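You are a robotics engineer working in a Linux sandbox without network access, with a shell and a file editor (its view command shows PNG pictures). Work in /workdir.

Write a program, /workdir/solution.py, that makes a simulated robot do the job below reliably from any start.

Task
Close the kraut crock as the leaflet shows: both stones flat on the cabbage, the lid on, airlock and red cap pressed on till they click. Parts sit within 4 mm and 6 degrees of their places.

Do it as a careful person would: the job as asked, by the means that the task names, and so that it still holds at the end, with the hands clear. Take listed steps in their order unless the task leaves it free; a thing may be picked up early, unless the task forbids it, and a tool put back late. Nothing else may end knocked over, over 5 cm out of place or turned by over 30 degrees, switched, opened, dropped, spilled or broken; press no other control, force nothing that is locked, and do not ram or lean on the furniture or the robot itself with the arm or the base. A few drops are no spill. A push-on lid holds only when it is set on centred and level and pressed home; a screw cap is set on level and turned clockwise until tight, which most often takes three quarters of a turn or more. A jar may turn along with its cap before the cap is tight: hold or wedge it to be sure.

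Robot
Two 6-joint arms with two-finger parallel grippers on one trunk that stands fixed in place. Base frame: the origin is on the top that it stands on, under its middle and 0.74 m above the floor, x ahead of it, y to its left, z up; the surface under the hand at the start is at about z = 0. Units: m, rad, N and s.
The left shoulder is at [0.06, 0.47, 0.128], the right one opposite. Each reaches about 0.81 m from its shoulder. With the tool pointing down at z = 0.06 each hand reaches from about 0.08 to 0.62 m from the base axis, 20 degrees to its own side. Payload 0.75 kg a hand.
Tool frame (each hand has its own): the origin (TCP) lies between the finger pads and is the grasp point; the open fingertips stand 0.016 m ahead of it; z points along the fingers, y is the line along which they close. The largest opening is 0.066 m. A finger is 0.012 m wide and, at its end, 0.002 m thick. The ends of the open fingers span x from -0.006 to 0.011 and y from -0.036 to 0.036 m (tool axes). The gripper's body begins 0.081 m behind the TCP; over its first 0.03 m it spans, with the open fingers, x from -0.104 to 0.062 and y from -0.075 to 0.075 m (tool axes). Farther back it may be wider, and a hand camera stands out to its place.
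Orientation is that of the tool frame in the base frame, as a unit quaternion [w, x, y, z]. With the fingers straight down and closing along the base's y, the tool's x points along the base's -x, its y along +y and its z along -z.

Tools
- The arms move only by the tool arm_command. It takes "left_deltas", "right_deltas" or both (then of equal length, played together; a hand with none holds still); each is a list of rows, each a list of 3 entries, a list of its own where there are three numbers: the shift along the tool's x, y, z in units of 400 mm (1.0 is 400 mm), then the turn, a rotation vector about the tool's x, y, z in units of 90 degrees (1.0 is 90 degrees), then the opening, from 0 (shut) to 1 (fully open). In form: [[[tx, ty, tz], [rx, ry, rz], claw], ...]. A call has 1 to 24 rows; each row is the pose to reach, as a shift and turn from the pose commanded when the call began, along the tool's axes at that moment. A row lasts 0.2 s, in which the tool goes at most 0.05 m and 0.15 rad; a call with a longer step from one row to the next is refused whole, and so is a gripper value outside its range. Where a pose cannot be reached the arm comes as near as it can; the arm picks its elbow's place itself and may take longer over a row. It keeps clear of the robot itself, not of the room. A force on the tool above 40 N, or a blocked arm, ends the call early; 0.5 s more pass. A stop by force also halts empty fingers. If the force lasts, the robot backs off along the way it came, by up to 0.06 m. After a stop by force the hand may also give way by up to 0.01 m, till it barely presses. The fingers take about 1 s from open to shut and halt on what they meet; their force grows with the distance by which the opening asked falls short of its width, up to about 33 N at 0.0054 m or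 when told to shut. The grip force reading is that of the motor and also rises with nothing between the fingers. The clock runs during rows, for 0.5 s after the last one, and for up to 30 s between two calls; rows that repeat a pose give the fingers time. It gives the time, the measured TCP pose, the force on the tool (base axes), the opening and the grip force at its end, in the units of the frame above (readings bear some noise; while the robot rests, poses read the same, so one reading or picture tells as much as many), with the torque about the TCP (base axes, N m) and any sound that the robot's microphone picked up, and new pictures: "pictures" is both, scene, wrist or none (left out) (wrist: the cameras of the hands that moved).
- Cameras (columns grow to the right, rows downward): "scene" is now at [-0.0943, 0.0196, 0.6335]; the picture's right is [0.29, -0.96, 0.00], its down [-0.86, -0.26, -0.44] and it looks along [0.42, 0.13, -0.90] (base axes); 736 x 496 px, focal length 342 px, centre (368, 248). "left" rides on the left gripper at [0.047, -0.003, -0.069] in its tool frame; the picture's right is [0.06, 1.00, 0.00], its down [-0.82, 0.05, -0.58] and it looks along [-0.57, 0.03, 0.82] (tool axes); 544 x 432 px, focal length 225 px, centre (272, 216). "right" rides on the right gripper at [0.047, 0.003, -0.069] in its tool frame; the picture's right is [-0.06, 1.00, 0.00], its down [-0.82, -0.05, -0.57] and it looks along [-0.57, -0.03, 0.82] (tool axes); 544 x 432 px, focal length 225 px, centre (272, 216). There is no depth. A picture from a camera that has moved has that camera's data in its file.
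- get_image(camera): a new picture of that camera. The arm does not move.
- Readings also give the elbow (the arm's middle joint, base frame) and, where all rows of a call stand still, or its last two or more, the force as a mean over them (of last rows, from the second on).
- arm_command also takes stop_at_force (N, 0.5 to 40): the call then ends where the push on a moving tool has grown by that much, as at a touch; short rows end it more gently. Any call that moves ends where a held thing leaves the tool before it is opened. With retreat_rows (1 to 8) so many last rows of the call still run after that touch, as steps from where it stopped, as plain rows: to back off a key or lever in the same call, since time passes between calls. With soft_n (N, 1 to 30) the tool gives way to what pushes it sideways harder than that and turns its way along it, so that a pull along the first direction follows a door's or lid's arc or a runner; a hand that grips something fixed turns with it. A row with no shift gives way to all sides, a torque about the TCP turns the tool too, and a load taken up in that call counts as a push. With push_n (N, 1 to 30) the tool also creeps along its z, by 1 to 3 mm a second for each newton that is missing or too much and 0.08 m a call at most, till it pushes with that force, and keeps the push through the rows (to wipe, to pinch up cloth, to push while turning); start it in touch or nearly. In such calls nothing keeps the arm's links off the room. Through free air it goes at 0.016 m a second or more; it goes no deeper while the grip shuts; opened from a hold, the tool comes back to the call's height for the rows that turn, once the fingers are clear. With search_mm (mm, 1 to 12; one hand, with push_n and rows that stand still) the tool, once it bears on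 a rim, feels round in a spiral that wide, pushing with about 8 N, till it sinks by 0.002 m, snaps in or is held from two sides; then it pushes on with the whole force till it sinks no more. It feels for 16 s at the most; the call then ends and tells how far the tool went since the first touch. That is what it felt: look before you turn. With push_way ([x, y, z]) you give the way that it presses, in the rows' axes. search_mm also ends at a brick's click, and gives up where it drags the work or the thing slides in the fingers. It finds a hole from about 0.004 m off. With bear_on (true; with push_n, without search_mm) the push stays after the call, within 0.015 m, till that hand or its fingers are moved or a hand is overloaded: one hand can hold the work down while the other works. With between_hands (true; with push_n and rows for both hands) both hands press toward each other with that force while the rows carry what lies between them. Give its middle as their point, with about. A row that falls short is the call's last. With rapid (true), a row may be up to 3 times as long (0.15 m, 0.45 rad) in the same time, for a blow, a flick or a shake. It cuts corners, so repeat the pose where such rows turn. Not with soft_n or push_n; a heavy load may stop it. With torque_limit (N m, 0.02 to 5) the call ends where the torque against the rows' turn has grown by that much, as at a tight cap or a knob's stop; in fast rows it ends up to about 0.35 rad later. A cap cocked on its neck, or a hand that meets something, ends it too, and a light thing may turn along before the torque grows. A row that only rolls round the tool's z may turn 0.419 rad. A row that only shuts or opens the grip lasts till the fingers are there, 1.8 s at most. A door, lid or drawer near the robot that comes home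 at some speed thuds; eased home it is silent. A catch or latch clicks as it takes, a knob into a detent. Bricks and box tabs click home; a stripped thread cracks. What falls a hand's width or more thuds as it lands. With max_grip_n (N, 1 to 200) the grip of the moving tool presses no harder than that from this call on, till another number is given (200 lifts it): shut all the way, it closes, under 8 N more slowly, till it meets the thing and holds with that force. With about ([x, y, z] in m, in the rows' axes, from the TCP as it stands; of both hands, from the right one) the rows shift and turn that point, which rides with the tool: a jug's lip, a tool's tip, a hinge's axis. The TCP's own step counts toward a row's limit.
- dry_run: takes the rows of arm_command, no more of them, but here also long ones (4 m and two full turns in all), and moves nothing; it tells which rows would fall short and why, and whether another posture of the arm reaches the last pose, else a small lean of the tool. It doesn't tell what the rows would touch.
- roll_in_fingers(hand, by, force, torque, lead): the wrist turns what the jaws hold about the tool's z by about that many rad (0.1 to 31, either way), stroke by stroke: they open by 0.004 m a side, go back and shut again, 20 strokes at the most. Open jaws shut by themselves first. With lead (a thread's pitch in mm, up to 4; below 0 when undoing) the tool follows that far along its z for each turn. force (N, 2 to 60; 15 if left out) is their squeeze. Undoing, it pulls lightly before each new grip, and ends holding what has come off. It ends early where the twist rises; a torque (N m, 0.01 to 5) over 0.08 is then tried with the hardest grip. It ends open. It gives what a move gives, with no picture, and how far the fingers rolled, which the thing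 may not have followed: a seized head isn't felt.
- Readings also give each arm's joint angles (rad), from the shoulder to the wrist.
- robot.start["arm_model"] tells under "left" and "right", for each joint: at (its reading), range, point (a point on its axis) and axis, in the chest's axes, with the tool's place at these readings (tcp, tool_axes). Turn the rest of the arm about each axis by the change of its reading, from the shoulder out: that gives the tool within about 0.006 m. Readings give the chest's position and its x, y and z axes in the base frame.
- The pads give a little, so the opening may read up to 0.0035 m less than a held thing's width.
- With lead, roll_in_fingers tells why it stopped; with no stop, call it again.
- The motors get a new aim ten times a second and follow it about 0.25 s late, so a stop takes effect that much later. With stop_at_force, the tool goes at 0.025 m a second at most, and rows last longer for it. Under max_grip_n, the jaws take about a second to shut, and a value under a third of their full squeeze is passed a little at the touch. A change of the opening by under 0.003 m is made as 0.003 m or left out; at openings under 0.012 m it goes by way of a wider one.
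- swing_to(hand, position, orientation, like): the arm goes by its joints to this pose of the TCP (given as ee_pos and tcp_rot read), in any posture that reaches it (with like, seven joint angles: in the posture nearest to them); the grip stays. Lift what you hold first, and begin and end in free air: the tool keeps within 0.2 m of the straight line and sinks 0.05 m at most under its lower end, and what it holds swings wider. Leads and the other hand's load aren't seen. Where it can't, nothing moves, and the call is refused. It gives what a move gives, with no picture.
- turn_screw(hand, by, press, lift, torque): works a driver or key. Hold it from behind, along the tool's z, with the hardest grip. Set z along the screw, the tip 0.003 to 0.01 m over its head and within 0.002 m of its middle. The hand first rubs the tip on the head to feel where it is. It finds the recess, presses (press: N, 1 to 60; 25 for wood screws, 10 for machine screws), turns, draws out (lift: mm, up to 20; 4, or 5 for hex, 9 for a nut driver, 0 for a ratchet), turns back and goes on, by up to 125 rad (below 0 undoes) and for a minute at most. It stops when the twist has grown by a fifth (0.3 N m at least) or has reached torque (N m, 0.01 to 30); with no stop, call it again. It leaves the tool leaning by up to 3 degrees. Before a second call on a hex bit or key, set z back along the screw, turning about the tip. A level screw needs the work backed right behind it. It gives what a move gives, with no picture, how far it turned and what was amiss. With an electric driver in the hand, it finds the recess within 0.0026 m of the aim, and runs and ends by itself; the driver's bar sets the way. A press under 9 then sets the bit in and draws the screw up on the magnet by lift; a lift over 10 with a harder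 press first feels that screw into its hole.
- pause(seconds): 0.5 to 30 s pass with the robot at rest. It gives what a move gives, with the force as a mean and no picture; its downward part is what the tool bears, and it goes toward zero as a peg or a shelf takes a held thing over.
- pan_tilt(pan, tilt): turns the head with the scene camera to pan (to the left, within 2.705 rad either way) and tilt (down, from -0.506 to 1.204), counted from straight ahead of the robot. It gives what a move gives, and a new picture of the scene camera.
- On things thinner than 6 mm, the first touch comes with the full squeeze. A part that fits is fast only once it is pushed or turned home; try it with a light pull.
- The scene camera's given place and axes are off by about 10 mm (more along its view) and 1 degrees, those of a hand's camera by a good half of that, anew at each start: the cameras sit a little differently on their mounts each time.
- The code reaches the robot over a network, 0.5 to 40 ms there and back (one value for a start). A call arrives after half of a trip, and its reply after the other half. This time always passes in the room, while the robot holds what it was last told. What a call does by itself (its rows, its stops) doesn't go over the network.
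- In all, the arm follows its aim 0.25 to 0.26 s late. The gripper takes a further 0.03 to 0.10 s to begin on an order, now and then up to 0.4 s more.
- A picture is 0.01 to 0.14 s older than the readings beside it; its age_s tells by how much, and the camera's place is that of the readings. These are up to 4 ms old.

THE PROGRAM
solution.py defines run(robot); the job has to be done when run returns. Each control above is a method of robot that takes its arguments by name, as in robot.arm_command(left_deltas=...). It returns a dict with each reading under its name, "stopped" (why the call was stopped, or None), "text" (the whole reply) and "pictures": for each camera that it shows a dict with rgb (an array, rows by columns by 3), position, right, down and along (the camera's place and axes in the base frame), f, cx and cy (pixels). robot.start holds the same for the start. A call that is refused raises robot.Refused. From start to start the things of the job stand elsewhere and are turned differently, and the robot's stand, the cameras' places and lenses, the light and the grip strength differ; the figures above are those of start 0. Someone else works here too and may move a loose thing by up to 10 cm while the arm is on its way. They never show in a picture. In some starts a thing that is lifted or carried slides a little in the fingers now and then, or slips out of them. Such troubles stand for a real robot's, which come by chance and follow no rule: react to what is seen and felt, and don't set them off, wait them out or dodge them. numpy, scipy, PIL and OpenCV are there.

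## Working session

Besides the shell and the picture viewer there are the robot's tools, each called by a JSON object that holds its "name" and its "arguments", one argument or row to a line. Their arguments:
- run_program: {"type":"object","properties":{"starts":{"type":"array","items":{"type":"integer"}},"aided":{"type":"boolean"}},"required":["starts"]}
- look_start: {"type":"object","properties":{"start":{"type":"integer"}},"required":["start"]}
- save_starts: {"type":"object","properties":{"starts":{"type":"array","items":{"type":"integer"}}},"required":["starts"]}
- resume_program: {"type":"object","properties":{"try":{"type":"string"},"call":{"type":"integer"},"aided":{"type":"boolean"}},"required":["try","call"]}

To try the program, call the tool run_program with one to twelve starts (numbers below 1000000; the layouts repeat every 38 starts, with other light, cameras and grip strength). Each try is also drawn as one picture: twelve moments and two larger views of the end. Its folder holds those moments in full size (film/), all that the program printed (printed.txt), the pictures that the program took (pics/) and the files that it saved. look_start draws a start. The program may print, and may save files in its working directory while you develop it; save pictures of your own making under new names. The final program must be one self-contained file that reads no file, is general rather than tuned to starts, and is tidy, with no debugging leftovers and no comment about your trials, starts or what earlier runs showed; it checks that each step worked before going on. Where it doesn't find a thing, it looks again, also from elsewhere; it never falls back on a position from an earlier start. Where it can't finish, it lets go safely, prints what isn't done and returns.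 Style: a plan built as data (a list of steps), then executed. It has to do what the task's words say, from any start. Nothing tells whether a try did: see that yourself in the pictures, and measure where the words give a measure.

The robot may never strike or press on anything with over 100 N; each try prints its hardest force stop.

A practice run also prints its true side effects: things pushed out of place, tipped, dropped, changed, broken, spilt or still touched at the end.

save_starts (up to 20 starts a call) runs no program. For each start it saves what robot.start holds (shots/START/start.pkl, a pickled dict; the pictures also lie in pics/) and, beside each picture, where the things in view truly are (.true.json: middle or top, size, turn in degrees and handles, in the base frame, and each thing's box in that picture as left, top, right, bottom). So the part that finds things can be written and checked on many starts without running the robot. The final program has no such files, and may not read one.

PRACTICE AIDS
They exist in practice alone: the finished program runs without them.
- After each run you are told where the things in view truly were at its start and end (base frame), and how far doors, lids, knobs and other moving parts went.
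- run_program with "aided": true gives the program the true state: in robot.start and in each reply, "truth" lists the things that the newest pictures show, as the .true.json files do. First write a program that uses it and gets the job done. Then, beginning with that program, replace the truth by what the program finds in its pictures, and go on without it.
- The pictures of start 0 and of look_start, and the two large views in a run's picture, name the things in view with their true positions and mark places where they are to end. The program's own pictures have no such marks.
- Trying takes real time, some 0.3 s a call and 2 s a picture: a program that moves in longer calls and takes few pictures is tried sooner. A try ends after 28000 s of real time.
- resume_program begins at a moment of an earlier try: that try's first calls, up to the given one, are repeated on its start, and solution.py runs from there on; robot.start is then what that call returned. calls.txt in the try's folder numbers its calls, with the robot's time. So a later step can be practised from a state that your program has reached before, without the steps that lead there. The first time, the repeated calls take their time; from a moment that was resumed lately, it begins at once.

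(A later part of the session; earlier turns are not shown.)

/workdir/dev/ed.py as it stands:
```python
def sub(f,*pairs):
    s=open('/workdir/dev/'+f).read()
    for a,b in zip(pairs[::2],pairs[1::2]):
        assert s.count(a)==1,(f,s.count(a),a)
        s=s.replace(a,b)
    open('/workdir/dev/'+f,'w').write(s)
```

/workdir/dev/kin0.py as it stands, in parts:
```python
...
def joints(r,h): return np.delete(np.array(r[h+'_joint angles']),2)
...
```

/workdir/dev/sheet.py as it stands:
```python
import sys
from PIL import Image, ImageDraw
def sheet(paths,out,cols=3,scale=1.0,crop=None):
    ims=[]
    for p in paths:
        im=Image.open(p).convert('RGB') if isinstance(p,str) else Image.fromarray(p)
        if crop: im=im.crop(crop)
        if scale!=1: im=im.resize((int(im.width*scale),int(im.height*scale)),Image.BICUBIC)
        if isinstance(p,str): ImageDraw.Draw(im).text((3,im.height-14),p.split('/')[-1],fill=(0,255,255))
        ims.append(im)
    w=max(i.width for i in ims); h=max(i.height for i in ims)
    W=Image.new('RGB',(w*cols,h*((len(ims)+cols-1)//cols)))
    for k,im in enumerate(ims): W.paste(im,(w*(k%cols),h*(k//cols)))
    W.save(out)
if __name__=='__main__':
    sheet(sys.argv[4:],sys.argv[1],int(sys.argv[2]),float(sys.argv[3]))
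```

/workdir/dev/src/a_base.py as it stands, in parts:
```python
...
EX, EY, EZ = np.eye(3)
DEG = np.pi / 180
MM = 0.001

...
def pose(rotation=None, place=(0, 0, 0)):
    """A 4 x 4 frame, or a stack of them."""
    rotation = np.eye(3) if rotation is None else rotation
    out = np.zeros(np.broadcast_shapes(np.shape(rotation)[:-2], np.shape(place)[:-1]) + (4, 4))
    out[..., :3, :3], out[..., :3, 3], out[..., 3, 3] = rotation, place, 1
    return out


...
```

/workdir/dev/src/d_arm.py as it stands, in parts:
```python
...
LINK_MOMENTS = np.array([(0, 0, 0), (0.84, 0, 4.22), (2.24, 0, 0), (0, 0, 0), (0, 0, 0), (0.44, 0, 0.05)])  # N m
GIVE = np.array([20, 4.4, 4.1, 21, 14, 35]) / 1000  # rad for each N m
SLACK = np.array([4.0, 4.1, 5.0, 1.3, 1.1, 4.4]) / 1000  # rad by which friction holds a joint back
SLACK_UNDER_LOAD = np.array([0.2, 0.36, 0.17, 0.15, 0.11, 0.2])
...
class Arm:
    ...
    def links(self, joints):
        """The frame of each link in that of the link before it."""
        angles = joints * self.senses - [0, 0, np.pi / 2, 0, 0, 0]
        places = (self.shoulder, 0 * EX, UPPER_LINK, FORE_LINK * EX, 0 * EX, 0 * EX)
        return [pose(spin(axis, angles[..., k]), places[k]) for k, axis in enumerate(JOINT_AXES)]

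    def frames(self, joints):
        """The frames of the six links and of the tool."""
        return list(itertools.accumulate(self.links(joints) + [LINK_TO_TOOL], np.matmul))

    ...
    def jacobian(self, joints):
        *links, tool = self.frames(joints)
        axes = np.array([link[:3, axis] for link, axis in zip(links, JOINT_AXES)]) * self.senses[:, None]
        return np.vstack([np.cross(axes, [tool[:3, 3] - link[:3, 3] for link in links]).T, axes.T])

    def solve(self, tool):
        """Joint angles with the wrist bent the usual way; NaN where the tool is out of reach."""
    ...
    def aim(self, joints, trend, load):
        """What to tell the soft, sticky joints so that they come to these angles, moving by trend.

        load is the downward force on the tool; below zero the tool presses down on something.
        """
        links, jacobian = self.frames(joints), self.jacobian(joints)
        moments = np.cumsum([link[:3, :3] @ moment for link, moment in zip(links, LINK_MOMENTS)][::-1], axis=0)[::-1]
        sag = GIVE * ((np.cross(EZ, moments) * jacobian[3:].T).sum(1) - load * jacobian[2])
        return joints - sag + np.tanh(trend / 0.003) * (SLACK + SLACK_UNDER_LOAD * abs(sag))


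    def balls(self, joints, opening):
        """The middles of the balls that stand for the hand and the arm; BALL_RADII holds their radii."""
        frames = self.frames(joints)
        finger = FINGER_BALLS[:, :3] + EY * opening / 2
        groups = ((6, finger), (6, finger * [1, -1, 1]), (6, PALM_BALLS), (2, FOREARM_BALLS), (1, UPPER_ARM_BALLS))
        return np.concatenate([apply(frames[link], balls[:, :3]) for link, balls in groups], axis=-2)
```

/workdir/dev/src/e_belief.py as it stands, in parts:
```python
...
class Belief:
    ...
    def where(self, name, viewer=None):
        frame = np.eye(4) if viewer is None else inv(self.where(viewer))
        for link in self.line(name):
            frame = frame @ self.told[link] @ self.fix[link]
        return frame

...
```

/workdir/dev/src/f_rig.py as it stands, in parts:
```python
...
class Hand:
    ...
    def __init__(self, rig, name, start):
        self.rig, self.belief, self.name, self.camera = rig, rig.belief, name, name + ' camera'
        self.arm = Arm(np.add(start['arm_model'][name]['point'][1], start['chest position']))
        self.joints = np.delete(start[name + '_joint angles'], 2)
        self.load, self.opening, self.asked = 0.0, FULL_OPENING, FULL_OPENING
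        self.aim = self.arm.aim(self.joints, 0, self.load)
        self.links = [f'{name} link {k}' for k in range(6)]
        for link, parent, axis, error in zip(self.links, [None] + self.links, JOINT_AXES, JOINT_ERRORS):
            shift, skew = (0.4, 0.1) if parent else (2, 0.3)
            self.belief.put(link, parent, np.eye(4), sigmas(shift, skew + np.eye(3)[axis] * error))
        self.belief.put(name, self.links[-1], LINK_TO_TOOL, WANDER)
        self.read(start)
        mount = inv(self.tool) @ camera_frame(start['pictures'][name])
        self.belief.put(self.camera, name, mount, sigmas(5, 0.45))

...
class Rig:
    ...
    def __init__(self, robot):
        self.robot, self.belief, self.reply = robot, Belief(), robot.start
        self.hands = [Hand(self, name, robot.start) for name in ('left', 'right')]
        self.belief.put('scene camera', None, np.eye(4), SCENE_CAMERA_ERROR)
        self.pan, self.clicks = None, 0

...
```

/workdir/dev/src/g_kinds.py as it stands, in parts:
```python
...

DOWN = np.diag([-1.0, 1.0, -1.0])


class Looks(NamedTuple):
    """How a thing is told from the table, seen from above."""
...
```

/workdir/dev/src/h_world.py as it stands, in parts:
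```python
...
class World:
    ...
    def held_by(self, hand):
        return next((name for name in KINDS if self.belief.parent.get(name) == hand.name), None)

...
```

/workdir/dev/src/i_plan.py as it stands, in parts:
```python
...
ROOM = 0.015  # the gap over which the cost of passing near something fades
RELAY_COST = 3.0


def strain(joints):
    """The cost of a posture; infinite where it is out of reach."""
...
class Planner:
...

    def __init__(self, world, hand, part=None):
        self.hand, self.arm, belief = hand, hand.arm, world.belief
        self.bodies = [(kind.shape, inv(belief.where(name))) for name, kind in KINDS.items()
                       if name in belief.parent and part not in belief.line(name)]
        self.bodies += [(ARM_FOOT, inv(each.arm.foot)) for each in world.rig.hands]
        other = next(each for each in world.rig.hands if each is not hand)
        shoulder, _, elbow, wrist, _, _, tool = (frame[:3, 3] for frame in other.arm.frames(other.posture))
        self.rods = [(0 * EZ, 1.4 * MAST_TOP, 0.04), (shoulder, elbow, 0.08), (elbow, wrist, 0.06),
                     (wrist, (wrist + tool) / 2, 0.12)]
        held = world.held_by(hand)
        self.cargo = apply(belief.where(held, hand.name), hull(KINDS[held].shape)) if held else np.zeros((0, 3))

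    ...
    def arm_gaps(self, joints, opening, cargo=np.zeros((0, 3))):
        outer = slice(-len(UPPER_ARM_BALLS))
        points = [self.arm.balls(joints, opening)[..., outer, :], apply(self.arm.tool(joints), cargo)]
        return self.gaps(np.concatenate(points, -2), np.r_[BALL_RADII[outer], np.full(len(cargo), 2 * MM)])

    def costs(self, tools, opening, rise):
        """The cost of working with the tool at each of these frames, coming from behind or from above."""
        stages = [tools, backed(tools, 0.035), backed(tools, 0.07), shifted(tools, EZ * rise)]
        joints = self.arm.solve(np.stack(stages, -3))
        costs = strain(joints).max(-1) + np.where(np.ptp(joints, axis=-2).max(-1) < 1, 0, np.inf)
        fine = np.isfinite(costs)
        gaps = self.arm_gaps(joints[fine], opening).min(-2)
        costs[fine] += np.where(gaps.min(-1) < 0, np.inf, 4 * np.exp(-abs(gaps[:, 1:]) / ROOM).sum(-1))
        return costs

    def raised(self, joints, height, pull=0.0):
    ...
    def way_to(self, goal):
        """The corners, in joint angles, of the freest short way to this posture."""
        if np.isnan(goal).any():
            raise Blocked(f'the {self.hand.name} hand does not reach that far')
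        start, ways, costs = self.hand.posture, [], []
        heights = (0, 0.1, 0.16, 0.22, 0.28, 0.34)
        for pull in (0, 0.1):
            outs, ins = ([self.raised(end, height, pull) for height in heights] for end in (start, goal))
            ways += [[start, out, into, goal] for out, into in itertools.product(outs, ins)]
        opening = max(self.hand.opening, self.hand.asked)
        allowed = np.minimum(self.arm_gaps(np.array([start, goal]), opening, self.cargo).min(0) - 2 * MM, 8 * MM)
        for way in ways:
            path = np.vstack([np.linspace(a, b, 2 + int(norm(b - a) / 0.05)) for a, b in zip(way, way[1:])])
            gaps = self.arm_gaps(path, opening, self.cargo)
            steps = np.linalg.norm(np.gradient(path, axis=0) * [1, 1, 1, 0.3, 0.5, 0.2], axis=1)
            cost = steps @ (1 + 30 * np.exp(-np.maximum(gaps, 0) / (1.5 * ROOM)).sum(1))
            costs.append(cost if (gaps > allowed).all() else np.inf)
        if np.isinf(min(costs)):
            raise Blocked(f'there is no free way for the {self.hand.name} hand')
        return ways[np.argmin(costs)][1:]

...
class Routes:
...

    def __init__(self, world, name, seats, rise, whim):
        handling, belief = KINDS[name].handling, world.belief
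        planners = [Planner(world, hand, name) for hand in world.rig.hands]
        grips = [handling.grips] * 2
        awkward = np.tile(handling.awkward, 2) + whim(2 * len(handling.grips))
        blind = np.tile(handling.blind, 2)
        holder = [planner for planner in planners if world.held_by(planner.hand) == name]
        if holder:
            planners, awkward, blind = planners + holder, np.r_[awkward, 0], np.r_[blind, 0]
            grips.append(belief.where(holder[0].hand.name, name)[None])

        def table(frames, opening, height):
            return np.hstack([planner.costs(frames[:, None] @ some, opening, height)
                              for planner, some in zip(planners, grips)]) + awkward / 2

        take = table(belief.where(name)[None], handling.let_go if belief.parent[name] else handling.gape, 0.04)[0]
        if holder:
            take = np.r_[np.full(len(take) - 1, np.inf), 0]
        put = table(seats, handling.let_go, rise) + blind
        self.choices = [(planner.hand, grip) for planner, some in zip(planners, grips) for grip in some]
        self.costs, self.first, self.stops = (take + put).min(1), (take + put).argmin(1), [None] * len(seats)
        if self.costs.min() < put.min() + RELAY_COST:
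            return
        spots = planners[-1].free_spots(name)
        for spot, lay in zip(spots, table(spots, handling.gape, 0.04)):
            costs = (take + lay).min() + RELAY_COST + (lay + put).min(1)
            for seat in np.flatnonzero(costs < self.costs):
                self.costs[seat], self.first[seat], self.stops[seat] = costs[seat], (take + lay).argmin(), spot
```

```bash
cd /workdir/dev; cat src/j_job.py; cat trace.py dbg.py quiet.py; cat summ.py show.sh ed.py
```

```text
# ---------------------------------------------------------------- the job

class Step(NamedTuple):
    part: str
    onto: str
    way: tuple  # where the part halts for a look: (y, z) from its seat, and how closely, in millimetres
    landmarks: tuple = ()  # what shows the hand's camera where the seat is; without any the scene camera helps
    facing: str = None  # the part whose flat edge it has to face
    clicks: bool = False


STONE_WAY = ((-6, 85, None), (-6, 60, 2.5), (-1, 21, 1.5), (0, 5, 1.5))
PLAN = [
    Step('stone 1', 'crock', STONE_WAY, ('crock',), facing='stone 2'),
    Step('stone 2', 'crock', STONE_WAY, ('crock', 'stone 1'), facing='stone 1'),
    Step('lid', 'crock', ((0, 40, None), (0, 14, 1.5))),
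    Step('airlock', 'lid', ((45, 38, None), (0, 26, 1.2), (0, 17, 1.5), (0, 10, None)), ('lid',), clicks=True),
    Step('cap', 'airlock', ((0, 40, None), (0, 15, 1.2), (0, 7, None)), ('lid', 'airlock'), clicks=True),
]
TABLE_WAY = ((0, 35, None), (0, 7, 3))
SEATING_FORCES, CLICKING_FORCES, TOP_FORCES = (1, 3), (3, 6, 9, 12, 15, 18, 22, 26), (4, 9, 14, 19, 24, 28, 32)
SEAT_TOLERANCE, TILT_TOLERANCE = 3.5 * MM, 4.5 * DEG
MISS_WEIGHTS = np.array([1, 1, 0.6, 0.04, 0.04, 0.04])
LOOKOUTS = ((-0.5, 0.25, 0), (0.1, 0.4, 0.2), (0.7, 0.48, 0.4), (0.8, 0.3, 0), (1.3, 0.28, 0))  # swing, reach, pitch
ATTEMPTS = 8
HALF_TURN = pose(spin(2, np.pi))


class Job:
    def __init__(self, robot):
        self.rig = Rig(robot)
        self.world, self.belief = World(self.rig), self.rig.belief
        self.random, self.done = np.random.default_rng(0), []

    # Moving about

    def travel(self, hand, posture):
        *corners, _ = Planner(self.world, hand, self.world.held_by(hand)).way_to(posture)
        errors = hand.posture - hand.joints
        hand.follow([*(corners - errors), hand.joints_for(hand.arm.tool(posture), posture - errors)])

    def park(self, hand):
        posture = hand.arm.solve(hand.arm.foot @ pose(DOWN, (0.22, 0, 0.28)))
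        if abs(posture - hand.posture).max() > 0.2:
            self.travel(hand, posture)

    def steer(self, hand, target, look, tolerance, carried=None):
        """Move and look, until the tool, or the part that it carries, stands at target() within tolerance."""
        for _ in range(4):
            hand.move(target() @ self.belief.where(hand.name, carried or hand.name), speed=0.06)
            before = target()
            look()
            if norm((target() - before)[:3, 3]) > 0.025:
                raise Trouble('the goal has moved')
            miss = norm(twist_between(self.belief.where(carried or hand.name), target()) * MISS_WEIGHTS)
            if tolerance is None or miss < tolerance * MM:
                return
        if miss > 2.5 * tolerance * MM:
            raise Trouble(f'the {hand.name} hand does not get to its place')

    # Looking

    def sights(self):
        """Pictures of the table from more and more places."""
        yield self.rig.scene_sight()
        for hand in self.rig.hands:
            yield self.rig.hand_sight(hand)
        for hand in self.rig.hands:
            self.park(hand)
        for pan in (0.0, 0.6, -0.6):
            yield self.rig.scene_sight(pan)
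        for hand in (hand for hand in self.rig.hands if not self.world.held_by(hand)):
            for swing, reach, pitch in LOOKOUTS:
                frame = pose(spin(2, -hand.arm.side * swing)) @ pose(spin(1, -pitch) @ DOWN, (reach, 0, 0.3))
                with contextlib.suppress(Blocked):
                    self.travel(hand, hand.arm.solve(hand.arm.foot @ frame))
                    yield self.rig.hand_sight(hand)
            self.park(hand)

    def survey(self, names):
        for sight in self.sights():
            self.world.review(sight)
            if all(map(self.world.knows, names)):
                return
        raise Trouble('not found: ' + ', '.join(name for name in names if not self.world.knows(name)))

    def expect(self, sight, names):
        """Learn from these things in a picture; they have to be about where they were."""
        for name in names:
            if self.world.observe(sight, name) is False:
                if self.belief.line(name)[0] not in KINDS:
                    self.belief.loosen(name, sigmas(6, 10))
                    if self.world.observe(sight, name) is not False:
                        continue
                elif name == 'airlock' and name in self.done:
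                    continue
                elif KINDS[name] is WEIGHT_STONE or self.belief.parent[name] is None:
                    self.world.lost.add(name)
                raise Trouble(f'the {name} is not seen where it should be')

    # Taking and putting

    def choose(self, step, whim):
        """The hand, its grip, the seat, and the spot on the table where the part is to be laid first, if any."""
        support, rise = self.belief.where(step.onto), step.way[0][1] * MM
        seats = pose(spin(2, np.arange(0, 360, 15) * DEG), EZ * SEAT_HEIGHTS[step.part])
        later = 0

        def routes(name, frames):
            return Routes(self.world, name, support @ frames, rise, lambda count: whim * self.random.random(count))

        if step.facing in self.done:
            seats = self.opposite(step.facing)[None]
        elif step.facing:
            later = np.minimum(routes(step.facing, seats @ HALF_TURN).costs, 50)
        mine = routes(step.part, seats)
        best = np.argmin(mine.costs + later)
        if np.isinf(mine.costs[best]):
            raise Trouble(f'no hand can bring the {step.part} to its seat')
        return *mine.choices[mine.first[best]], seats[best], mine.stops[best]

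    def opposite(self, stone):
        """The seat in the crock that this stone leaves free."""
        frame = self.belief.where(stone, 'crock')
        return pose(spin(2, bearing(-frame[:3, 0])), (*frame[:2, 3] / 2, SEAT_HEIGHTS[stone]))

    def fetch(self, hand, name, grip):
        handling = KINDS[name].handling

        def look():
            self.expect(self.rig.hand_sight(hand), [name])

        hand.asked = handling.let_go if self.belief.parent[name] else handling.gape
        self.travel(hand, hand.arm.solve(backed(self.belief.where(name) @ grip, 0.07)))
        look()
        for distance, tolerance in ((0.028, 3), (0, 1.5)):
            self.steer(hand, lambda: backed(self.belief.where(name) @ grip, distance), look, tolerance)
        hand.grip(0)
        if abs(hand.opening - handling.width) > 3 * MM:
            raise Trouble(f'the grip on the {name} missed')
        self.belief.attach(name, hand.name)
        self.belief.loosen(name, sigmas(1.5, 2.5))
        hand.load = handling.weight
        hand.move(shifted(hand.tool, EZ * 0.04))
        self.belief.fade(hand.name, 0.5, WANDER)
        look()

    def lay(self, hand, step, seat):
        """Bring the held part down on a seat (a frame in what it goes onto) and let go. Tells if it clicked."""
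        name, clicks = step.part, self.rig.clicks

        def above(side, height):
            frame = self.belief.where(step.onto) @ (self.opposite(step.facing) if step.facing in self.done else seat)
            return shifted(frame, (frame[:3, 1] * side + EZ * height) * MM)

        def tool_at(frame):
            return frame @ self.belief.where(hand.name, name)

        self.travel(hand, hand.arm.solve(tool_at(above(*step.way[0][:2]))))
        self.watch(hand, step)
        for side, height, tolerance in step.way[1:]:
            self.steer(hand, lambda: above(side, height), lambda: self.watch(hand, step), tolerance, name)
        if not step.clicks:
            hand.move(tool_at(above(0, 0)), speed=0.04)
        for force in CLICKING_FORCES if step.clicks else SEATING_FORCES:
            if force > KINDS[name].handling.hold or not hand.press(tool_at(above(0, 0)), force):
                break
            if self.rig.clicks > clicks:
                break
        hand.load = 0
        hand.press(hand.tool, 0)
        self.belief.attach(name, step.onto)
        self.belief.loosen(name, sigmas((1.5, 1.5, 4), 2))
        hand.grip(KINDS[name].handling.let_go)
        self.belief.fade(hand.name, 0.5, WANDER)
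        hand.move(backed(hand.tool, 0.065))
        return self.rig.clicks > clicks

    def watch(self, hand, step):
        """Look at a part and at its seat."""
        self.belief.loosen(step.part, sigmas(0.3, 0.5))
        self.expect(self.rig.hand_sight(hand), [step.part, *step.landmarks])
        if step.onto and not step.landmarks:
            sight = self.rig.scene_sight()
            self.world.observe(sight, step.part)
            self.expect(sight, [self.world.marker(step.onto)])

    def settle(self, name, support, height, centred=False):
        """A part that was let go rests level at the height of its support."""
        frame = self.belief.where(name, support)
        rest = KINDS[name].rest if support is None else np.eye(4)
        spot = frame @ inv(rest)
        place = EZ * height + (0 if centred else spot[:3, 3] * [1, 1, 0])
        self.belief.put(name, support, pose(spin(2, bearing(spot[:3, 0])), place) @ rest)
        self.belief.loosen(name, sliding(name, 5 if support is None else 0.3 if centred else 1, 2))

    def press_from_above(self, step):
        """Press a part home with the tips of the shut fingers. Tells if it clicked."""
        clicks, top = self.rig.clicks, KINDS[step.part].shape.profile[:, 1].max()
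        grips, awkward, _ = grips_from_above((0, 0, top / MM), range(0, 360, 15), range(0, 41, 10))
        grips = backed(grips, 7 * MM)
        costs = np.array([Planner(self.world, hand, step.part).costs(self.belief.where(step.part) @ grips, 0, 0.02)
                          + awkward for hand in self.rig.hands])
        which, best = np.unravel_index(costs.argmin(), costs.shape)
        hand = self.use(self.rig.hands[which])

        def above(height):
            return shifted(self.belief.where(step.part) @ grips[best], EZ * height)

        hand.asked = 0
        self.travel(hand, hand.arm.solve(above(0.035)))
        self.watch(hand, step)
        self.steer(hand, lambda: above(0.006), lambda: self.watch(hand, step), 2)
        hand.move(above(0), speed=0.04)
        for force in TOP_FORCES:
            if not hand.press(above(0), force) or self.rig.clicks > clicks:
                break
        hand.press(hand.tool, 0)
        hand.move(above(0.04))
        return hand, self.rig.clicks > clicks

    def use(self, hand):
        for other in self.rig.hands:
            if other is not hand:
                self.park(other)
        return hand

    # One step of the plan

    def attempt(self, step, whim):
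        """Move the part once. Tells if it now sits on its seat; else it has been laid where it is easier to take."""
        name = step.part
        self.survey([each for each in (name, step.onto, step.facing) if each])
        hand, grip, seat, stop = self.choose(step, whim)
        if not self.world.held_by(hand):
            lookout = hand.arm.solve(backed(self.belief.where(name) @ grip, 0.07))
            self.travel(self.use(hand), Planner(self.world, hand).raised(lookout, 0.17))
            self.world.review(self.rig.hand_sight(hand))
            if not self.world.knows(name):
                raise Trouble(f'the {name} is not seen where it should be')
            hand, grip, seat, stop = self.choose(step, whim)
            self.fetch(self.use(hand), name, grip)
        if stop is not None:
            self.lay(hand, Step(name, None, TABLE_WAY), stop)
            self.settle(name, None, 0)
            return False
        clicked = self.lay(hand, step, seat)
        self.watch(hand, step)
        if step.clicks and not clicked:
            self.check(step, slack=9 * MM)
            hand, clicked = self.press_from_above(step)
            self.watch(hand, step)
        self.check(step, slack=2 * MM * clicked)
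        if step.clicks and not clicked:
            raise Trouble(f'the {name} did not click')
        self.settle(name, step.onto, SEAT_HEIGHTS[name], step.clicks)
        return True

    def check(self, step, slack):
        frame = shifted(self.belief.where(step.part, step.onto), -EZ * SEAT_HEIGHTS[step.part])
        if max(norm(frame[:2, 3]), abs(frame[2, 3]) - slack) > SEAT_TOLERANCE or tilt_of(frame) > TILT_TOLERANCE:
            raise Trouble(f'the {step.part} does not sit right')

    def recover(self):
        """Bring the hands into free air after a step that went wrong."""
        for hand in self.rig.hands:
            name = self.world.held_by(hand)
            if name and hand.opening < KINDS[name].handling.width - 8 * MM:
                self.settle(name, None, 0)
                self.world.lost.add(name)
                name, hand.load = None, 0
            hand.rest()
            if name:
                hand.move(shifted(hand.tool, EZ * 0.03))
            elif hand.tool[2, 3] < 0.26:
                hand.grip(hand.asked or hand.opening + 10 * MM)
                hand.move(backed(hand.tool, 0.05))

    def carry_out(self, step):
        troubles = 0
        for _ in range(ATTEMPTS):
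            try:
                if self.attempt(step, whim=max(0, troubles - 1)):
                    self.done.append(step.part)
                    return True
            except Trouble as trouble:
                print(f'{step.part}: {trouble}')
                troubles += 1
                with contextlib.suppress(Trouble):
                    self.recover()
        return False

    def begin(self):
        for hand in self.rig.hands:
            known = self.rig.calibrate(hand)
            self.park(hand)
            if not known:
                self.rig.calibrate(hand)

    def finish(self):
        """Lay down what is still held and draw the hands clear."""
        for hand in self.rig.hands:
            with contextlib.suppress(Trouble):
                self.park(hand)


def run(robot):
    job = Job(robot)
    job.begin()
    for step in PLAN:
        if not job.carry_out(step):
            break
    job.finish()
    left = [step.part for step in PLAN if step.part not in job.done]
    print('Not done: ' + ', '.join(left) if left else 'The crock is closed.')

# ---- development only: tracing
import time as _time
TRUE={'crock':'kraut crock','lid':'crock lid','airlock':'airlock','cap':'airlock cap','stone 1':'weight stone','stone 2':'weight stone','block':'drilled block','leaflet':'kraut crock leaflet'}
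CEN={'crock':(0,0,.0625),'lid':(0,0,.0195),'airlock':(0,0,.038),'cap':(0,0,.007),'stone 1':(0,.035,.017),'stone 2':(0,.035,.017),'block':(0,0,.014),'leaflet':(0,.01,-.024)}
_J=[None]; _M=[None]
def _no(): return len(_J[0].rig.robot.log)-1
def _err(n):
    job=_J[0]; c=apply(job.belief.where(n),CEN[n]); ts=[t for t in job.rig.robot.last.get('truth') or [] if t['name']==TRUE[n]]
    if not ts: return 'at %s'%(c*1e3)
    t=min(ts,key=lambda t:norm(t['centre']-c)); return 'true %s t%d err %s'%((np.array(t['centre'])*1e3).round().astype(int),t['tilt'],(c-t['centre'])*1e3)
def _wrap(cls,name,before=None,after=None):
    f=getattr(cls,name)
    def g(*a,**k):
        x=before(*a,**k) if before else None
        r=f(*a,**k)
        if after: after(x,r,*a,**k)
        return r
    setattr(cls,name,g)
_fit=fit
def fit(sight,shape,guess,spread,screens=()):
    m=_fit(sight,shape,guess,spread,screens); _M[0]=(m,guess); return m
_S=[]
_wrap(Belief,'surprise',after=lambda x,r,*a:_S.append(r))
def _b_obs(*a,**k): _M[0]=None; _S.clear()
def _a_obs(x,r,w,sight,n,*a,**k):
    if _M[0]: m,g=_M[0]; print('    see #%d'%_no(),sight.camera[:1],n,r,'q%.2f sh%.2f'%(m.quality,m.share),'sur',np.round(_S[:1]+_S[-1:]).astype(int),twist_between(g,m.frame)/U6,_err(n))
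_wrap(World,'observe',_b_obs,_a_obs)
_wrap(World,'best_match',after=lambda x,r,w,sight,n,*a:print('    find #%d'%_no(),sight.camera[:1],n,'merit %.2f'%r[0],('q%.2f sh%.2f %s'%(r[1].quality,r[1].share,apply(r[2],CEN[n])*1e3)) if r[1] else ''))
_wrap(Rig,'calibrate',after=lambda x,r,rig,h:print('  calibrate',h.name,'q%.2f'%_M[0][0].quality))
_wrap(Hand,'move',after=lambda x,r,h,T,**k:print('  move #%d'%_no(),h.name[0],T[:3,3]*1e3,'miss',twist_between(T,h.tool)/U6,'F',np.array(h.rig.reply[h.name+'_wrist_force']),'o%.1f'%(h.opening*1e3)))
_wrap(Hand,'press',after=lambda x,r,h,T,f:print('  press #%d'%_no(),f,'miss',twist_between(T,h.tool)/U6,'F',np.array(h.rig.reply[h.name+'_wrist_force']),'o%.1f'%(h.opening*1e3)))
_wrap(Hand,'grip',after=lambda x,r,h,o,**k:print('  grip #%d'%_no(),'%.1f -> %.1f'%(o*1e3,h.opening*1e3),h.rig.reply[h.name+'_grasp_force']))
_wrap(Job,'travel',after=lambda x,r,j,h,q,**k:print('  travel #%d'%_no(),h.name[0],h.tool[:3,3]*1e3,h.joints.round(2).tolist(),'miss',((q-h.posture)*1e3).round()))
_wrap(Job,'choose',after=lambda x,r,j,st,*a:print(' choose',st.part,r[0].name,'tool z',(j.belief.where(st.part)@r[1])[:3,2].round(2).tolist(),'RELAY %s'%(r[3][:3,3]*1e3) if r[3] is not None else ''))
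_wrap(Job,'attempt',before=lambda j,st,**k:print('ATTEMPT',st.part,'#%d'%_no(),'t',j.rig.reply['time_s'],'cpu %.0f'%_time.process_time()))
_wrap(Job,'check',before=lambda j,st,*a,**k:print('CHECK',st.part,(j.belief.where(st.part,st.onto)[:3,3]-EZ*SEAT_HEIGHTS[st.part])*1e3,'tilt %.1f'%(tilt_of(j.belief.where(st.part,st.onto))/DEG)))
_wrap(Job,'__init__',before=lambda j,r:_J.__setitem__(0,j))
_run0=run
def run(robot): _run0(Logged(robot))

# ---- development only
import pickle as _pk
class Logged:
    def __init__(s, robot):
        s._r=robot; s.Refused=robot.Refused; s.start=robot.start; s.log=[]; s.truth={}; s._note('start',{},robot.start)
    def _note(s,n,k,r):
        for t in r.get('truth') or []: s.truth[t['name']]=t
        s.last=r; r=dict(r)
        r['pictures']={c:{**p,'rgb':cv2.imencode('.png',np.asarray(p['rgb']))[1]} for c,p in (r.get('pictures') or {}).items()}
        _pk.dump((n,k,r),open('log%03d.pkl'%(len(s.log)//60),'ab')); s.log.append(n)
    def __getattr__(s,n):
        def f(**k):
            r=getattr(s._r,n)(**k); s._note(n,k,r)
            odd=[l for l in r.get('text','').split('\n') if l and not l.startswith(('time_s','left_','right_','chest','head pan','stops so far')) and 'joints allow' not in l]
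            if (odd and n!='get_image') or r.get('stopped'): print('   #%d'%(len(s.log)-1),n,r.get('stopped'),odd)
            return r
        return f
np.set_printoptions(linewidth=200,suppress=True,precision=1)
U6=np.array([MM]*3+[DEG]*3)
def true_frame(t):
    c=np.array(t['centre']); y=t['yaw']*DEG; n=t['name']
    if n=='weight stone':
        R=rot(EZ*y); return pose(R,c-R@[0,.035,0]-EZ*.017)
    if n=='airlock' and t['tilt']>45:
        a=-heading(y); R=np.array([np.cross(EZ,a),EZ,a]).T; return pose(R,c-a*.038)
    return pose(rot(EZ*y) if n in('drilled block','kraut crock leaflet') else None,[c[0],c[1],t['foot_top_z'][0]])
import builtins as _b, traceback as _tb
def print(*a,**k):
    with open('dev.txt','a') as f: _b.print(*a,**k,file=f)
    if str(a[0]).startswith(('Not done','The crock is')): _b.print(*a)
_run=run
def run(robot):
    try: _run(robot)
    except Exception as e: print(_tb.format_exc()); _b.print('EXC',repr(e)[:150])
import sys,glob,re
for d in sorted(glob.glob(f'/workdir/runs/{sys.argv[1]}_*'),key=lambda d:int(re.findall(r'start(\d+)',d)[0])):
    L=[re.sub(' +',' ',l.rstrip()) for l in open(d+'/dev.txt')]; out=[]; no=0
    for i,l in enumerate(L):
        m=re.search(r'#(\d+)',l); no=m.group(1) if m else no
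        if l.startswith('CHECK'): out.append(re.sub(r'stone ','s',l[6:]).replace(' tilt ','t').replace('[ ','[').replace(' ]',']').replace(' [','['))
        elif 'RELAY' in l and (not out or out[-1]!='RELAY'): out.append('RELAY')
        elif 'heard' in l: out.append(re.search(r'heard: ([^\']*)',l).group(1)+('@'+L[i+1].split()[2] if L[i+1].startswith(' press') else '#'+no))
        elif l.startswith(' #') and "None ['stops so" not in l: out.append('\n     '+l[:110])
        elif l and l[0]!=' ' and not l.startswith('ATTEMPT'): out.append(('\n     #%s '%no+l[:120]+'\n    ') if 'is closed' not in l else 'OK')
    print(d.split('/')[-1],re.sub(r'\n *\n','\n',' '.join(out)))
#!/bin/bash
# show.sh RUN from to : trace lines between call numbers
awk -v a=$2 -v b=$3 '{ if (match($0,/#[0-9]+/)) n=substr($0,RSTART+1,RLENGTH-1)+0; if (n>=a && n<=b) print }' /workdir/runs/$1/dev.txt | sed 's/  */ /g; s/\[ /[/g; s/ \]/]/g' | cut -c1-170
def sub(f,*pairs):
    s=open('/workdir/dev/'+f).read()
    for a,b in zip(pairs[::2],pairs[1::2]):
        assert s.count(a)==1,(f,s.count(a),a)
        s=s.replace(a,b)
    open('/workdir/dev/'+f,'w').write(s)
```

```bash
cd /workdir/dev; cat t23.py; cat load.py | head -120; cat pics.py; ls /workdir/runs | tail -30; nproc; free -g | head -2
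```

```text
from load import *
from multiprocessing import Pool
cv2.setNumThreads(1)
class Fake:
    def __init__(s,r): s.start=r
NAME={'kraut crock':'crock','crock lid':'lid','airlock':'airlock','airlock cap':'cap','drilled block':'block','kraut crock leaflet':'leaflet'}
def setj(h,q): h.joints=q; h.belief.told.update(zip(h.links,h.arm.links(q)))
def park(h): return h.arm.solve(pose(DOWN,h.arm.shoulder*[1,1,0]+[.22,0,.28]))
def world_of(s):
    r,T=shot(s); rig=Rig(Fake(r)); w=World(rig); k=0
    for t in T:
        n=NAME.get(t['name']); F=true_frame(t)
        if not n: k+=1; n=f'stone {k}'
        if n=='leaflet': F=F@pose(None,[0,-.0965,0])@KINDS[n].rest
        w.belief.put(n,None,F); w.lost.discard(n)
    for h in rig.hands: setj(h,park(h))
    return w
def job(s):
    w=world_of(s); b=w.belief; out=f'{s:2d}'; z=lambda n:0
    for n,on,rise in(('stone 1','crock',.08),('stone 2','crock',.08),('lid','crock',.03),('airlock','lid',.04),('cap','airlock',.04)):
        if n not in b.parent: out+=' | none'; continue
        t0=time.time(); seats=b.where(on)@pose(spin(2,np.arange(0,360,15)*DEG),EZ*SEAT_HEIGHTS[n]); half=pose(spin(2,np.pi))
        if n=='stone 2': seats=(b.where('stone 1')@half)[None]
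        R=Routes(w,n,seats,rise,z); c=R.costs+(Routes(w,'stone 2',seats@half,rise,z).costs if n=='stone 1' else 0); i=c.argmin(); h,G=R.choices[R.first[i]]
        tl=np.degrees(np.arccos(-(seats[i]@G)[2,2])); flag=''
        try:
            h.opening=h.asked=KINDS[n].handling.gape
            Planner(w,h).way_to(h.arm.solve(backed(b.where(n)@G,.07))); setj(h,h.arm.solve(b.where(n)@G)); b.attach(n,h.name); setj(h,h.arm.solve(shifted(h.tool,EZ*.04)))
            way=Planner(w,h,n).way_to(h.arm.solve(shifted((seats[i] if R.stops[i] is None else R.stops[i])@G,EZ*rise)))
        except Exception as e: flag=repr(e)[:20]
        out+=f" | {h.name[0]} {R.costs[i]:4.1f} t{tl:2.0f}{' RELAY' if R.stops[i] is not None else ''} {flag}{time.time()-t0:.0f}s"
        b.put(n,on,inv(b.where(on))@seats[i]); setj(h,park(h))
    return out
if __name__=='__main__': print('\n'.join(Pool(2).map(job,range(38))))
import glob,pickle,time,sys
for _f in sorted(glob.glob('/workdir/dev/src/*.py')): exec(compile(open(_f).read(),_f,'exec'))
from sheet import sheet
np.set_printoptions(linewidth=200,suppress=True,precision=3)
U6=np.array([MM]*3+[DEG]*3)
def qR(q): return Rotation.from_quat([q[1],q[2],q[3],q[0]]).as_matrix()
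def told_tool(r,h): return pose(qR(r[h+'_tcp_rot']),r[h+'_ee_pos'])
def draw(sight,items,c=None,half=None,size=500):
    M=np.array([[1.,0,0],[0,1,0]]); im=sight.rgb.copy()
    if c is not None:
        s=size/(2*half); M=np.array([[s,0,size/2-s*c[0]],[0,s,size/2-s*c[1]]]); im=cv2.warpAffine(im,M,(size,size),flags=cv2.INTER_CUBIC)
    for k,(sh,fr) in enumerate(items):
        o=Outline(sight,sh,fr,[x for j,x in enumerate(items) if j!=k])
        for u,v in o.pixels@M[:,:2].T+M[:,2]: cv2.circle(im,(int(round(u)),int(round(v))),1,(0,255,255) if k%2==0 else (0,80,255),-1)
    return im
def camspread(frame,st,sr):
    G=np.eye(6); p=frame[:3,3]; G[:3,3:]=np.array([[0,p[2],-p[1]],[-p[2],0,p[0]],[p[1],-p[0],0]])
    return G@np.diag([st**2]*3+[sr**2]*3)@G.T
def mount_of(r,h):
    si=Sight(r['pictures'][h],True); g=inv(si.told)@told_tool(r,h)
    return fit(si,Fingers(r[h+'_opening']),g,camspread(g,5*MM,.45*DEG)).frame
def hand_sight(r,h,tool):
    si=Sight(r['pictures'][h]); si.hidden=Fingers(r[h+'_opening']).shadow(si,tool); return si
def true_frame(t):
    c=np.array(t['centre']); y=t['yaw']*DEG; n=t['name']
    if n=='weight stone':
        R=rot(EZ*(y+np.pi/2+STONE_FLIP)); return pose(R,c-R@[0,.035,0]-EZ*.017)
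    if n=='airlock':
        a=-heading(y); R=np.array([np.cross(EZ,a),EZ,a]).T; return pose(R,c-a*.038)
    return pose(rot(EZ*y) if n in('drilled block','kraut crock leaflet') else None,[c[0],c[1],t['foot_top_z'][0]])
STONE_FLIP=-np.pi/2
def shape_bundle(obs,make,par,sched=(2.5,2,1.5,1.5,1.5),fixed=()):
    """obs: list of [sight,frame]"""
    free=[k for k in par if k not in fixed]; nf=len(free); par=dict(par)
    for reach in sched:
        sh=make(par); sh2=[make({**par,k:par[k]+.002}) for k in free]; H=np.eye(nf)/1.5**2; g=np.zeros(nf); keep=[]; Q=[]
        for ob in obs:
            si,fr=ob; o=Outline(si,sh,fr,[]); eye=inv(fr)[:3,3]; sp=5*max(fr[2,3],.07)/si.focal
            A=apply(fr,sh.edges(eye,sp)[0]); idx=[int(np.argmin(np.abs(A-p).sum(1))) for p in o.points]
            Js=np.zeros((len(idx),nf))
            for j,s2 in enumerate(sh2):
                B=apply(fr,s2.edges(eye,sp)[0])
                if len(B)==len(A): Js[:,j]=((si.pixels(B[idx])-o.pixels)*o.normals).sum(1)/.002
            Js[abs(Js)>20]=0
            off,cl=si.nearest_edges(o.pixels,o.normals,reach); w=cl/(1+(off/(reach/1.5))**2)**2/.35**2; Q.append(np.mean(np.sqrt(cl)*np.exp(-(off/.9)**2)))
            Jp=o.jacobian; Hp=np.linalg.inv(Jp.T@(Jp*w[:,None])+np.diag([1e4]*3+[1e3]*3)); C=Js.T@(Jp*w[:,None])
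            H+=Js.T@(Js*w[:,None])-C@Hp@C.T; gp=Jp.T@(w*off); g+=Js.T@(w*off)-C@Hp@gp; keep.append((Hp,C,gp))
        d=np.linalg.solve(H,g)
        for j,k in enumerate(free): par[k]+=d[j]
        for ob,(Hp,C,gp) in zip(obs,keep): ob[1]=nudged(ob[1],Hp@(gp-C.T@d))
    sd=np.sqrt(np.diag(np.linalg.inv(H)))
    print(' '.join(f'{k}={par[k]:.2f}({sd[j]:.2f})' for j,k in enumerate(free)),'q',np.round(np.percentile(Q,[0,25,50,100]),2))
    return par
def readlog(run):
    L=[]
    for f in sorted(glob.glob(f'/workdir/runs/{run}/log[0-9]*.pkl')):
        f=open(f,'rb')
        while True:
            try: L.append(pickle.load(f))
            except EOFError: break
    for n,k,r in L:
        for p in r['pictures'].values(): p['rgb']=cv2.imdecode(p['rgb'],1)
    return L
import json
def shot(s):
    T=json.load(open(f'/workdir/shots/{s}/pics/000_scene.true.json')); T=T if isinstance(T,list) else T.get('things',T)
    return pickle.load(open(f'/workdir/shots/{s}/start.pkl','rb')),T
from load import *
L=readlog(sys.argv[1]); ims=[]
want=[int(a) for a in sys.argv[4:]]
for i,(n,k,r) in enumerate(L):
    for c,p in r['pictures'].items():
        if (not want and i) or i in want:
            im=p['rgb'].copy(); cv2.putText(im,f'{i} {c}',(4,16),0,.55,(0,255,255),2); ims.append(im)
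sheet(ims,'/tmp/s.png',int(sys.argv[2]),float(sys.argv[3]))
004_start0
005_start0
006_start0
006_start2
006_start5
006_start7
007_start2
009_start18
009_start3
009_start8
009_start9
010_start14
010_start18
011_start8
011_start9
013_start9
014_start0
014_start1
014_start10
014_start13
014_start14
014_start2
014_start3
014_start4
014_start5
014_start6
014_start7
014_start8
015_start0
015_start1
2
               total        used        free      shared  buff/cache   available
Mem:               3           0           3           0           0           3
```

View /workdir/start0/pics/000_scene.png

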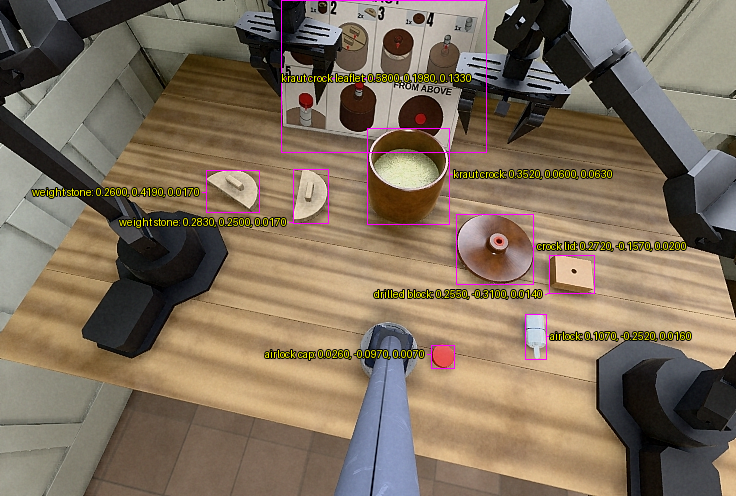

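```bash
cd /workdir/dev; cp -r src src_014; python - <<'E'
from ed import sub
sub('src/d_arm.py',
'''        links, jacobian = self.frames(joints), self.jacobian(joints)
        moments = np.cumsum([link[:3, :3] @ moment for link, moment in zip(links, LINK_MOMENTS)][::-1], axis=0)[::-1]
        sag = GIVE * ((np.cross(EZ, moments) * jacobian[3:].T).sum(1) - load * jacobian[2])
        return joints - sag + np.tanh(trend / 0.003) * (SLACK + SLACK_UNDER_LOAD * abs(sag))

''','''        links, jacobian = self.frames(joints), self.jacobian(joints)
        moments = np.cumsum([link[:3, :3] @ moment for link, moment in zip(links, LINK_MOMENTS)][::-1], axis=0)[::-1]
        sag = GIVE * ((np.cross(EZ, moments) * jacobian[3:].T).sum(1) - load * jacobian[2])
        return joints - sag + np.tanh(trend / 0.003) * (SLACK + SLACK_UNDER_LOAD * abs(sag))

    def burden(self, joints, load):
        """The torque that the shoulder needs to hold up the arm and its load."""
        *links, tool = self.frames(joints)
        moment = sum(link[..., :3, :3] @ moment for link, moment in zip(links, LINK_MOMENTS))
        return ((moment + load * (tool[..., :3, 3] - self.shoulder)) * links[0][..., :3, 0]).sum(-1)
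''')
sub('src/f_rig.py',
'''        self.aim = self.arm.aim(self.joints, 0, self.load)
        self.links =''','''        self.aim = self.arm.aim(self.joints, 0, self.load)
        self.home = self.arm.solve(self.arm.foot @ pose(DOWN, (0.22, 0, 0.28)))
        self.shunned = []  # postures in which something went wrong
        self.links =''')
sub('src/g_kinds.py','''DOWN = np.diag([-1.0, 1.0, -1.0])


''','')
sub('src/a_base.py','''DEG = np.pi / 180
''','''DOWN = np.diag([-1.0, 1.0, -1.0])  # the axes of a tool that points straight down
DEG = np.pi / 180
''')
sub('src/i_plan.py',
'''RELAY_COST = 3.0
''','''RELAY_COST = 3.0
SHOULDER_STRENGTH = 8.8  # N m
FOOT_BERTH, MAST_BERTH = 0.028, 0.014  # what the robot itself keeps from its own parts
''',
'''    def __init__(self, world, hand, part=None):
        self.hand, self.arm, belief = hand, hand.arm, world.belief
''','''    def __init__(self, world, hand, part=None, other_at_home=True):
        self.hand, self.arm, belief = hand, hand.arm, world.belief
''',
'''        shoulder, _, elbow, wrist, _, _, tool = (frame[:3, 3] for frame in other.arm.frames(other.posture))
''','''        frames = other.arm.frames(other.home if other_at_home else other.posture)
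        shoulder, _, elbow, wrist, _, _, tool = (frame[:3, 3] for frame in frames)
''',
'''        held = world.held_by(hand)
''','''        self.berths = np.r_[np.zeros(len(self.bodies)), FOOT_BERTH, FOOT_BERTH, MAST_BERTH, 0, 0, 0]
        held = world.held_by(hand)
''',
'''    def costs(self, tools, opening, rise):''','''    def costs(self, tools, opening, rise, load=0.0):''',
'''        gaps = self.arm_gaps(joints[fine], opening).min(-2)
        costs[fine] += np.where(gaps.min(-1) < 0, np.inf, 4 * np.exp(-abs(gaps[:, 1:]) / ROOM).sum(-1))
        return costs
''','''        joints = joints[fine]
        gaps = self.arm_gaps(joints, opening).min(-2)
        spare = SHOULDER_STRENGTH - self.arm.burden(joints, load).max(-1)
        crowding = 4 * np.exp(-np.maximum(gaps - self.berths, -ROOM)[:, 1:] / ROOM).sum(-1)
        dislike = sum(2 * np.exp(-((joints[:, 0] - posture) ** 2).sum(-1) / 0.15) for posture in self.hand.shunned)
        costs[fine] += np.where(np.minimum(gaps.min(-1), spare) < 0, np.inf, crowding + dislike + 3 * np.exp(-2 * spare))
        return costs
''',
'''            cost = steps @ (1 + 30 * np.exp(-np.maximum(gaps, 0) / (1.5 * ROOM)).sum(1))''',
'''            cost = steps @ (1 + 30 * np.exp((self.berths - np.maximum(gaps, 0)) / (1.5 * ROOM)).sum(1))''',
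'''seats, rise, whim):''','''seats, rise):''',
'''        awkward = np.tile(handling.awkward, 2) + whim(2 * len(handling.grips))
        blind = np.tile(handling.blind, 2)
''','''        awkward, blind = np.tile(handling.awkward, 2), np.tile(handling.blind, 2)
''',
'''planner.costs(frames[:, None] @ some, opening, height)''','''planner.costs(frames[:, None] @ some, opening, height, handling.weight)''')
E
sed -i 's/,rise,z)/,rise)/g' t23.py; time python t23.py | sed 's/  */ /g; s/ [0-9]s//g'
```

```text
 0 | l 2.4 t10 | l 5.2 t10 | r 2.5 t30 | r 2.8 t65 | r 5.2 t40
 1 | r 2.8 t10 | l 4.4 t10 | r 2.2 t20 | r 7.6 t115 RELAY | r 3.7 t20
 2 | l 2.1 t10 | l 4.7 t10 | r 1.7 t20 | r 2.2 t65 | r 16.2 t20
 3 | r 4.6 t10 | l 6.1 t30 | r 2.2 t20 | r 2.3 t65 | r 3.6 t30
 4 | l 4.7 t20 | l 4.3 t 0 | r 1.9 t20 | r 2.5 t65 | r 9.1 t30
 5 | l 3.3 t10 | l 3.8 t 0 | r 2.4 t30 | r 14.8 t65 | r 4.2 t30
 6 | l 2.2 t10 | l 3.9 t 0 | l 2.7 t30 | r 9.7 t65 | r 7.2 t40
 7 | l 2.9 t10 | l 5.1 t20 | r 1.6 t20 | r 2.7 t65 | r 3.3 t20
 8 | l 4.0 t20 | l 4.4 t10 | r 1.5 t10 | r 2.4 t65 | r 5.3 t30
 9 | l 3.1 t20 | l 6.6 t20 | r 1.6 t10 | r 2.2 t65 | r 3.0 t10
10 | l 2.7 t20 | l 5.6 t20 | r 1.1 t10 | r 8.0 t105 RELAY | r 3.4 t10
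11 | l 2.1 t 0 | l 5.2 t10 | l 3.2 t30 | l 4.1 t65 | l 4.0 t30
12 | l 2.6 t10 | l 4.4 t10 | r 2.9 t30 | r 2.6 t65 | l 3.3 t20
13 | l 2.7 t10 | l 4.0 t 0 | l 2.0 t20 | r 3.2 t65 | r 3.9 t30
14 | r 2.7 t10 | l 7.7 t10 RELAY | r 1.7 t20 | r 6.5 t95 RELAY | r 2.8 t10
15 | l 3.1 t10 | l 5.0 t20 | r 1.2 t10 | r 8.7 t105 RELAY | r 4.3 t10
16 | r 5.2 t20 | l 7.4 t20 | r 1.4 t10 | r 2.2 t65 | r 10.1 t10
17 | l 3.2 t20 | l 5.6 t20 | r 2.1 t20 | r 8.2 t105 RELAY | l 3.7 t30
18 | r 2.8 t10 | l 5.4 t20 | r 1.9 t20 | r 2.2 t65 | r 3.5 t20
19 | l 2.1 t 0 | l 4.0 t 0 | r 2.4 t30 | r 4.2 t55 | r 9.1 t10 RELAY
20 | l 3.3 t20 | l 6.3 t20 | r 1.4 t10 | r 2.8 t65 | r 15.2 t10
21 | r 3.6 t20 | l 9.2 t30 | r 1.3 t10 | r 3.0 t65 | r 2.9 t10
22 | l 3.3 t20 | l 5.2 t20 | r 2.2 t30 | r 7.2 t105 RELAY | r 3.8 t30
23 | l 3.2 t10 | l 5.0 t10 | r 1.3 t10 | r 9.0 t105 RELAY | r 2.9 t20
24 | l 3.5 t10 | l 4.1 t10 | r 1.5 t20 | r 18.8 t105 RELAY | r 3.5 t20
25 | l 10.7 t20 | l 3.9 t 0 | l 2.5 t20 | r 5.5 t65 | r 5.1 t30
26 | l 2.5 t10 | l 3.9 t 0 | l 1.7 t10 | r 2.2 t65 | r 5.4 t40
27 | l 3.5 t20 | l 6.3 t30 | r 1.5 t10 | r 4.3 t65 | r 3.6 t20
28 | r 3.1 t20 | l 5.9 t20 | r 1.1 t10 | r 2.5 t65 | r 15.1 t10
29 | l 2.4 t 0 | l 4.1 t 0 | r 1.4 t10 | r 3.9 t65 | r 3.8 t20
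30 | r 3.3 t20 | l 7.7 t10 RELAY | r 1.2 t10 | r 6.5 t105 RELAY | r 15.3 t10
31 | r 3.2 t20 | r 4.6 t20 | l 2.5 t30 | l 2.1 t65 | l 4.0 t30
32 | l 3.2 t20 | l 5.1 t20 | r 2.1 t20 | r 4.3 t65 | r 4.0 t30
33 | l 5.4 t20 | l 3.5 t 0 | r 1.9 t20 | r 3.1 t65 | r 5.4 t20
34 | l 2.0 t 0 | l 9.2 t10 | l 1.9 t20 | r 7.5 t65 | l 3.8 t20
35 | l 2.6 t10 | l 4.6 t10 | r 2.5 t30 | r 8.8 t105 RELAY | r 6.1 t30
36 | l 3.0 t20 | l 5.5 t20 | r 1.3 t10 | r 10.3 t65 | r 6.4 t10
37 | l 2.4 t10 | l 12.3 t30 | r 1.7 t10 | r 8.8 t75 | r 5.8 t10
real	1m28.168s
user	2m46.156s
sys	0m6.743s
```

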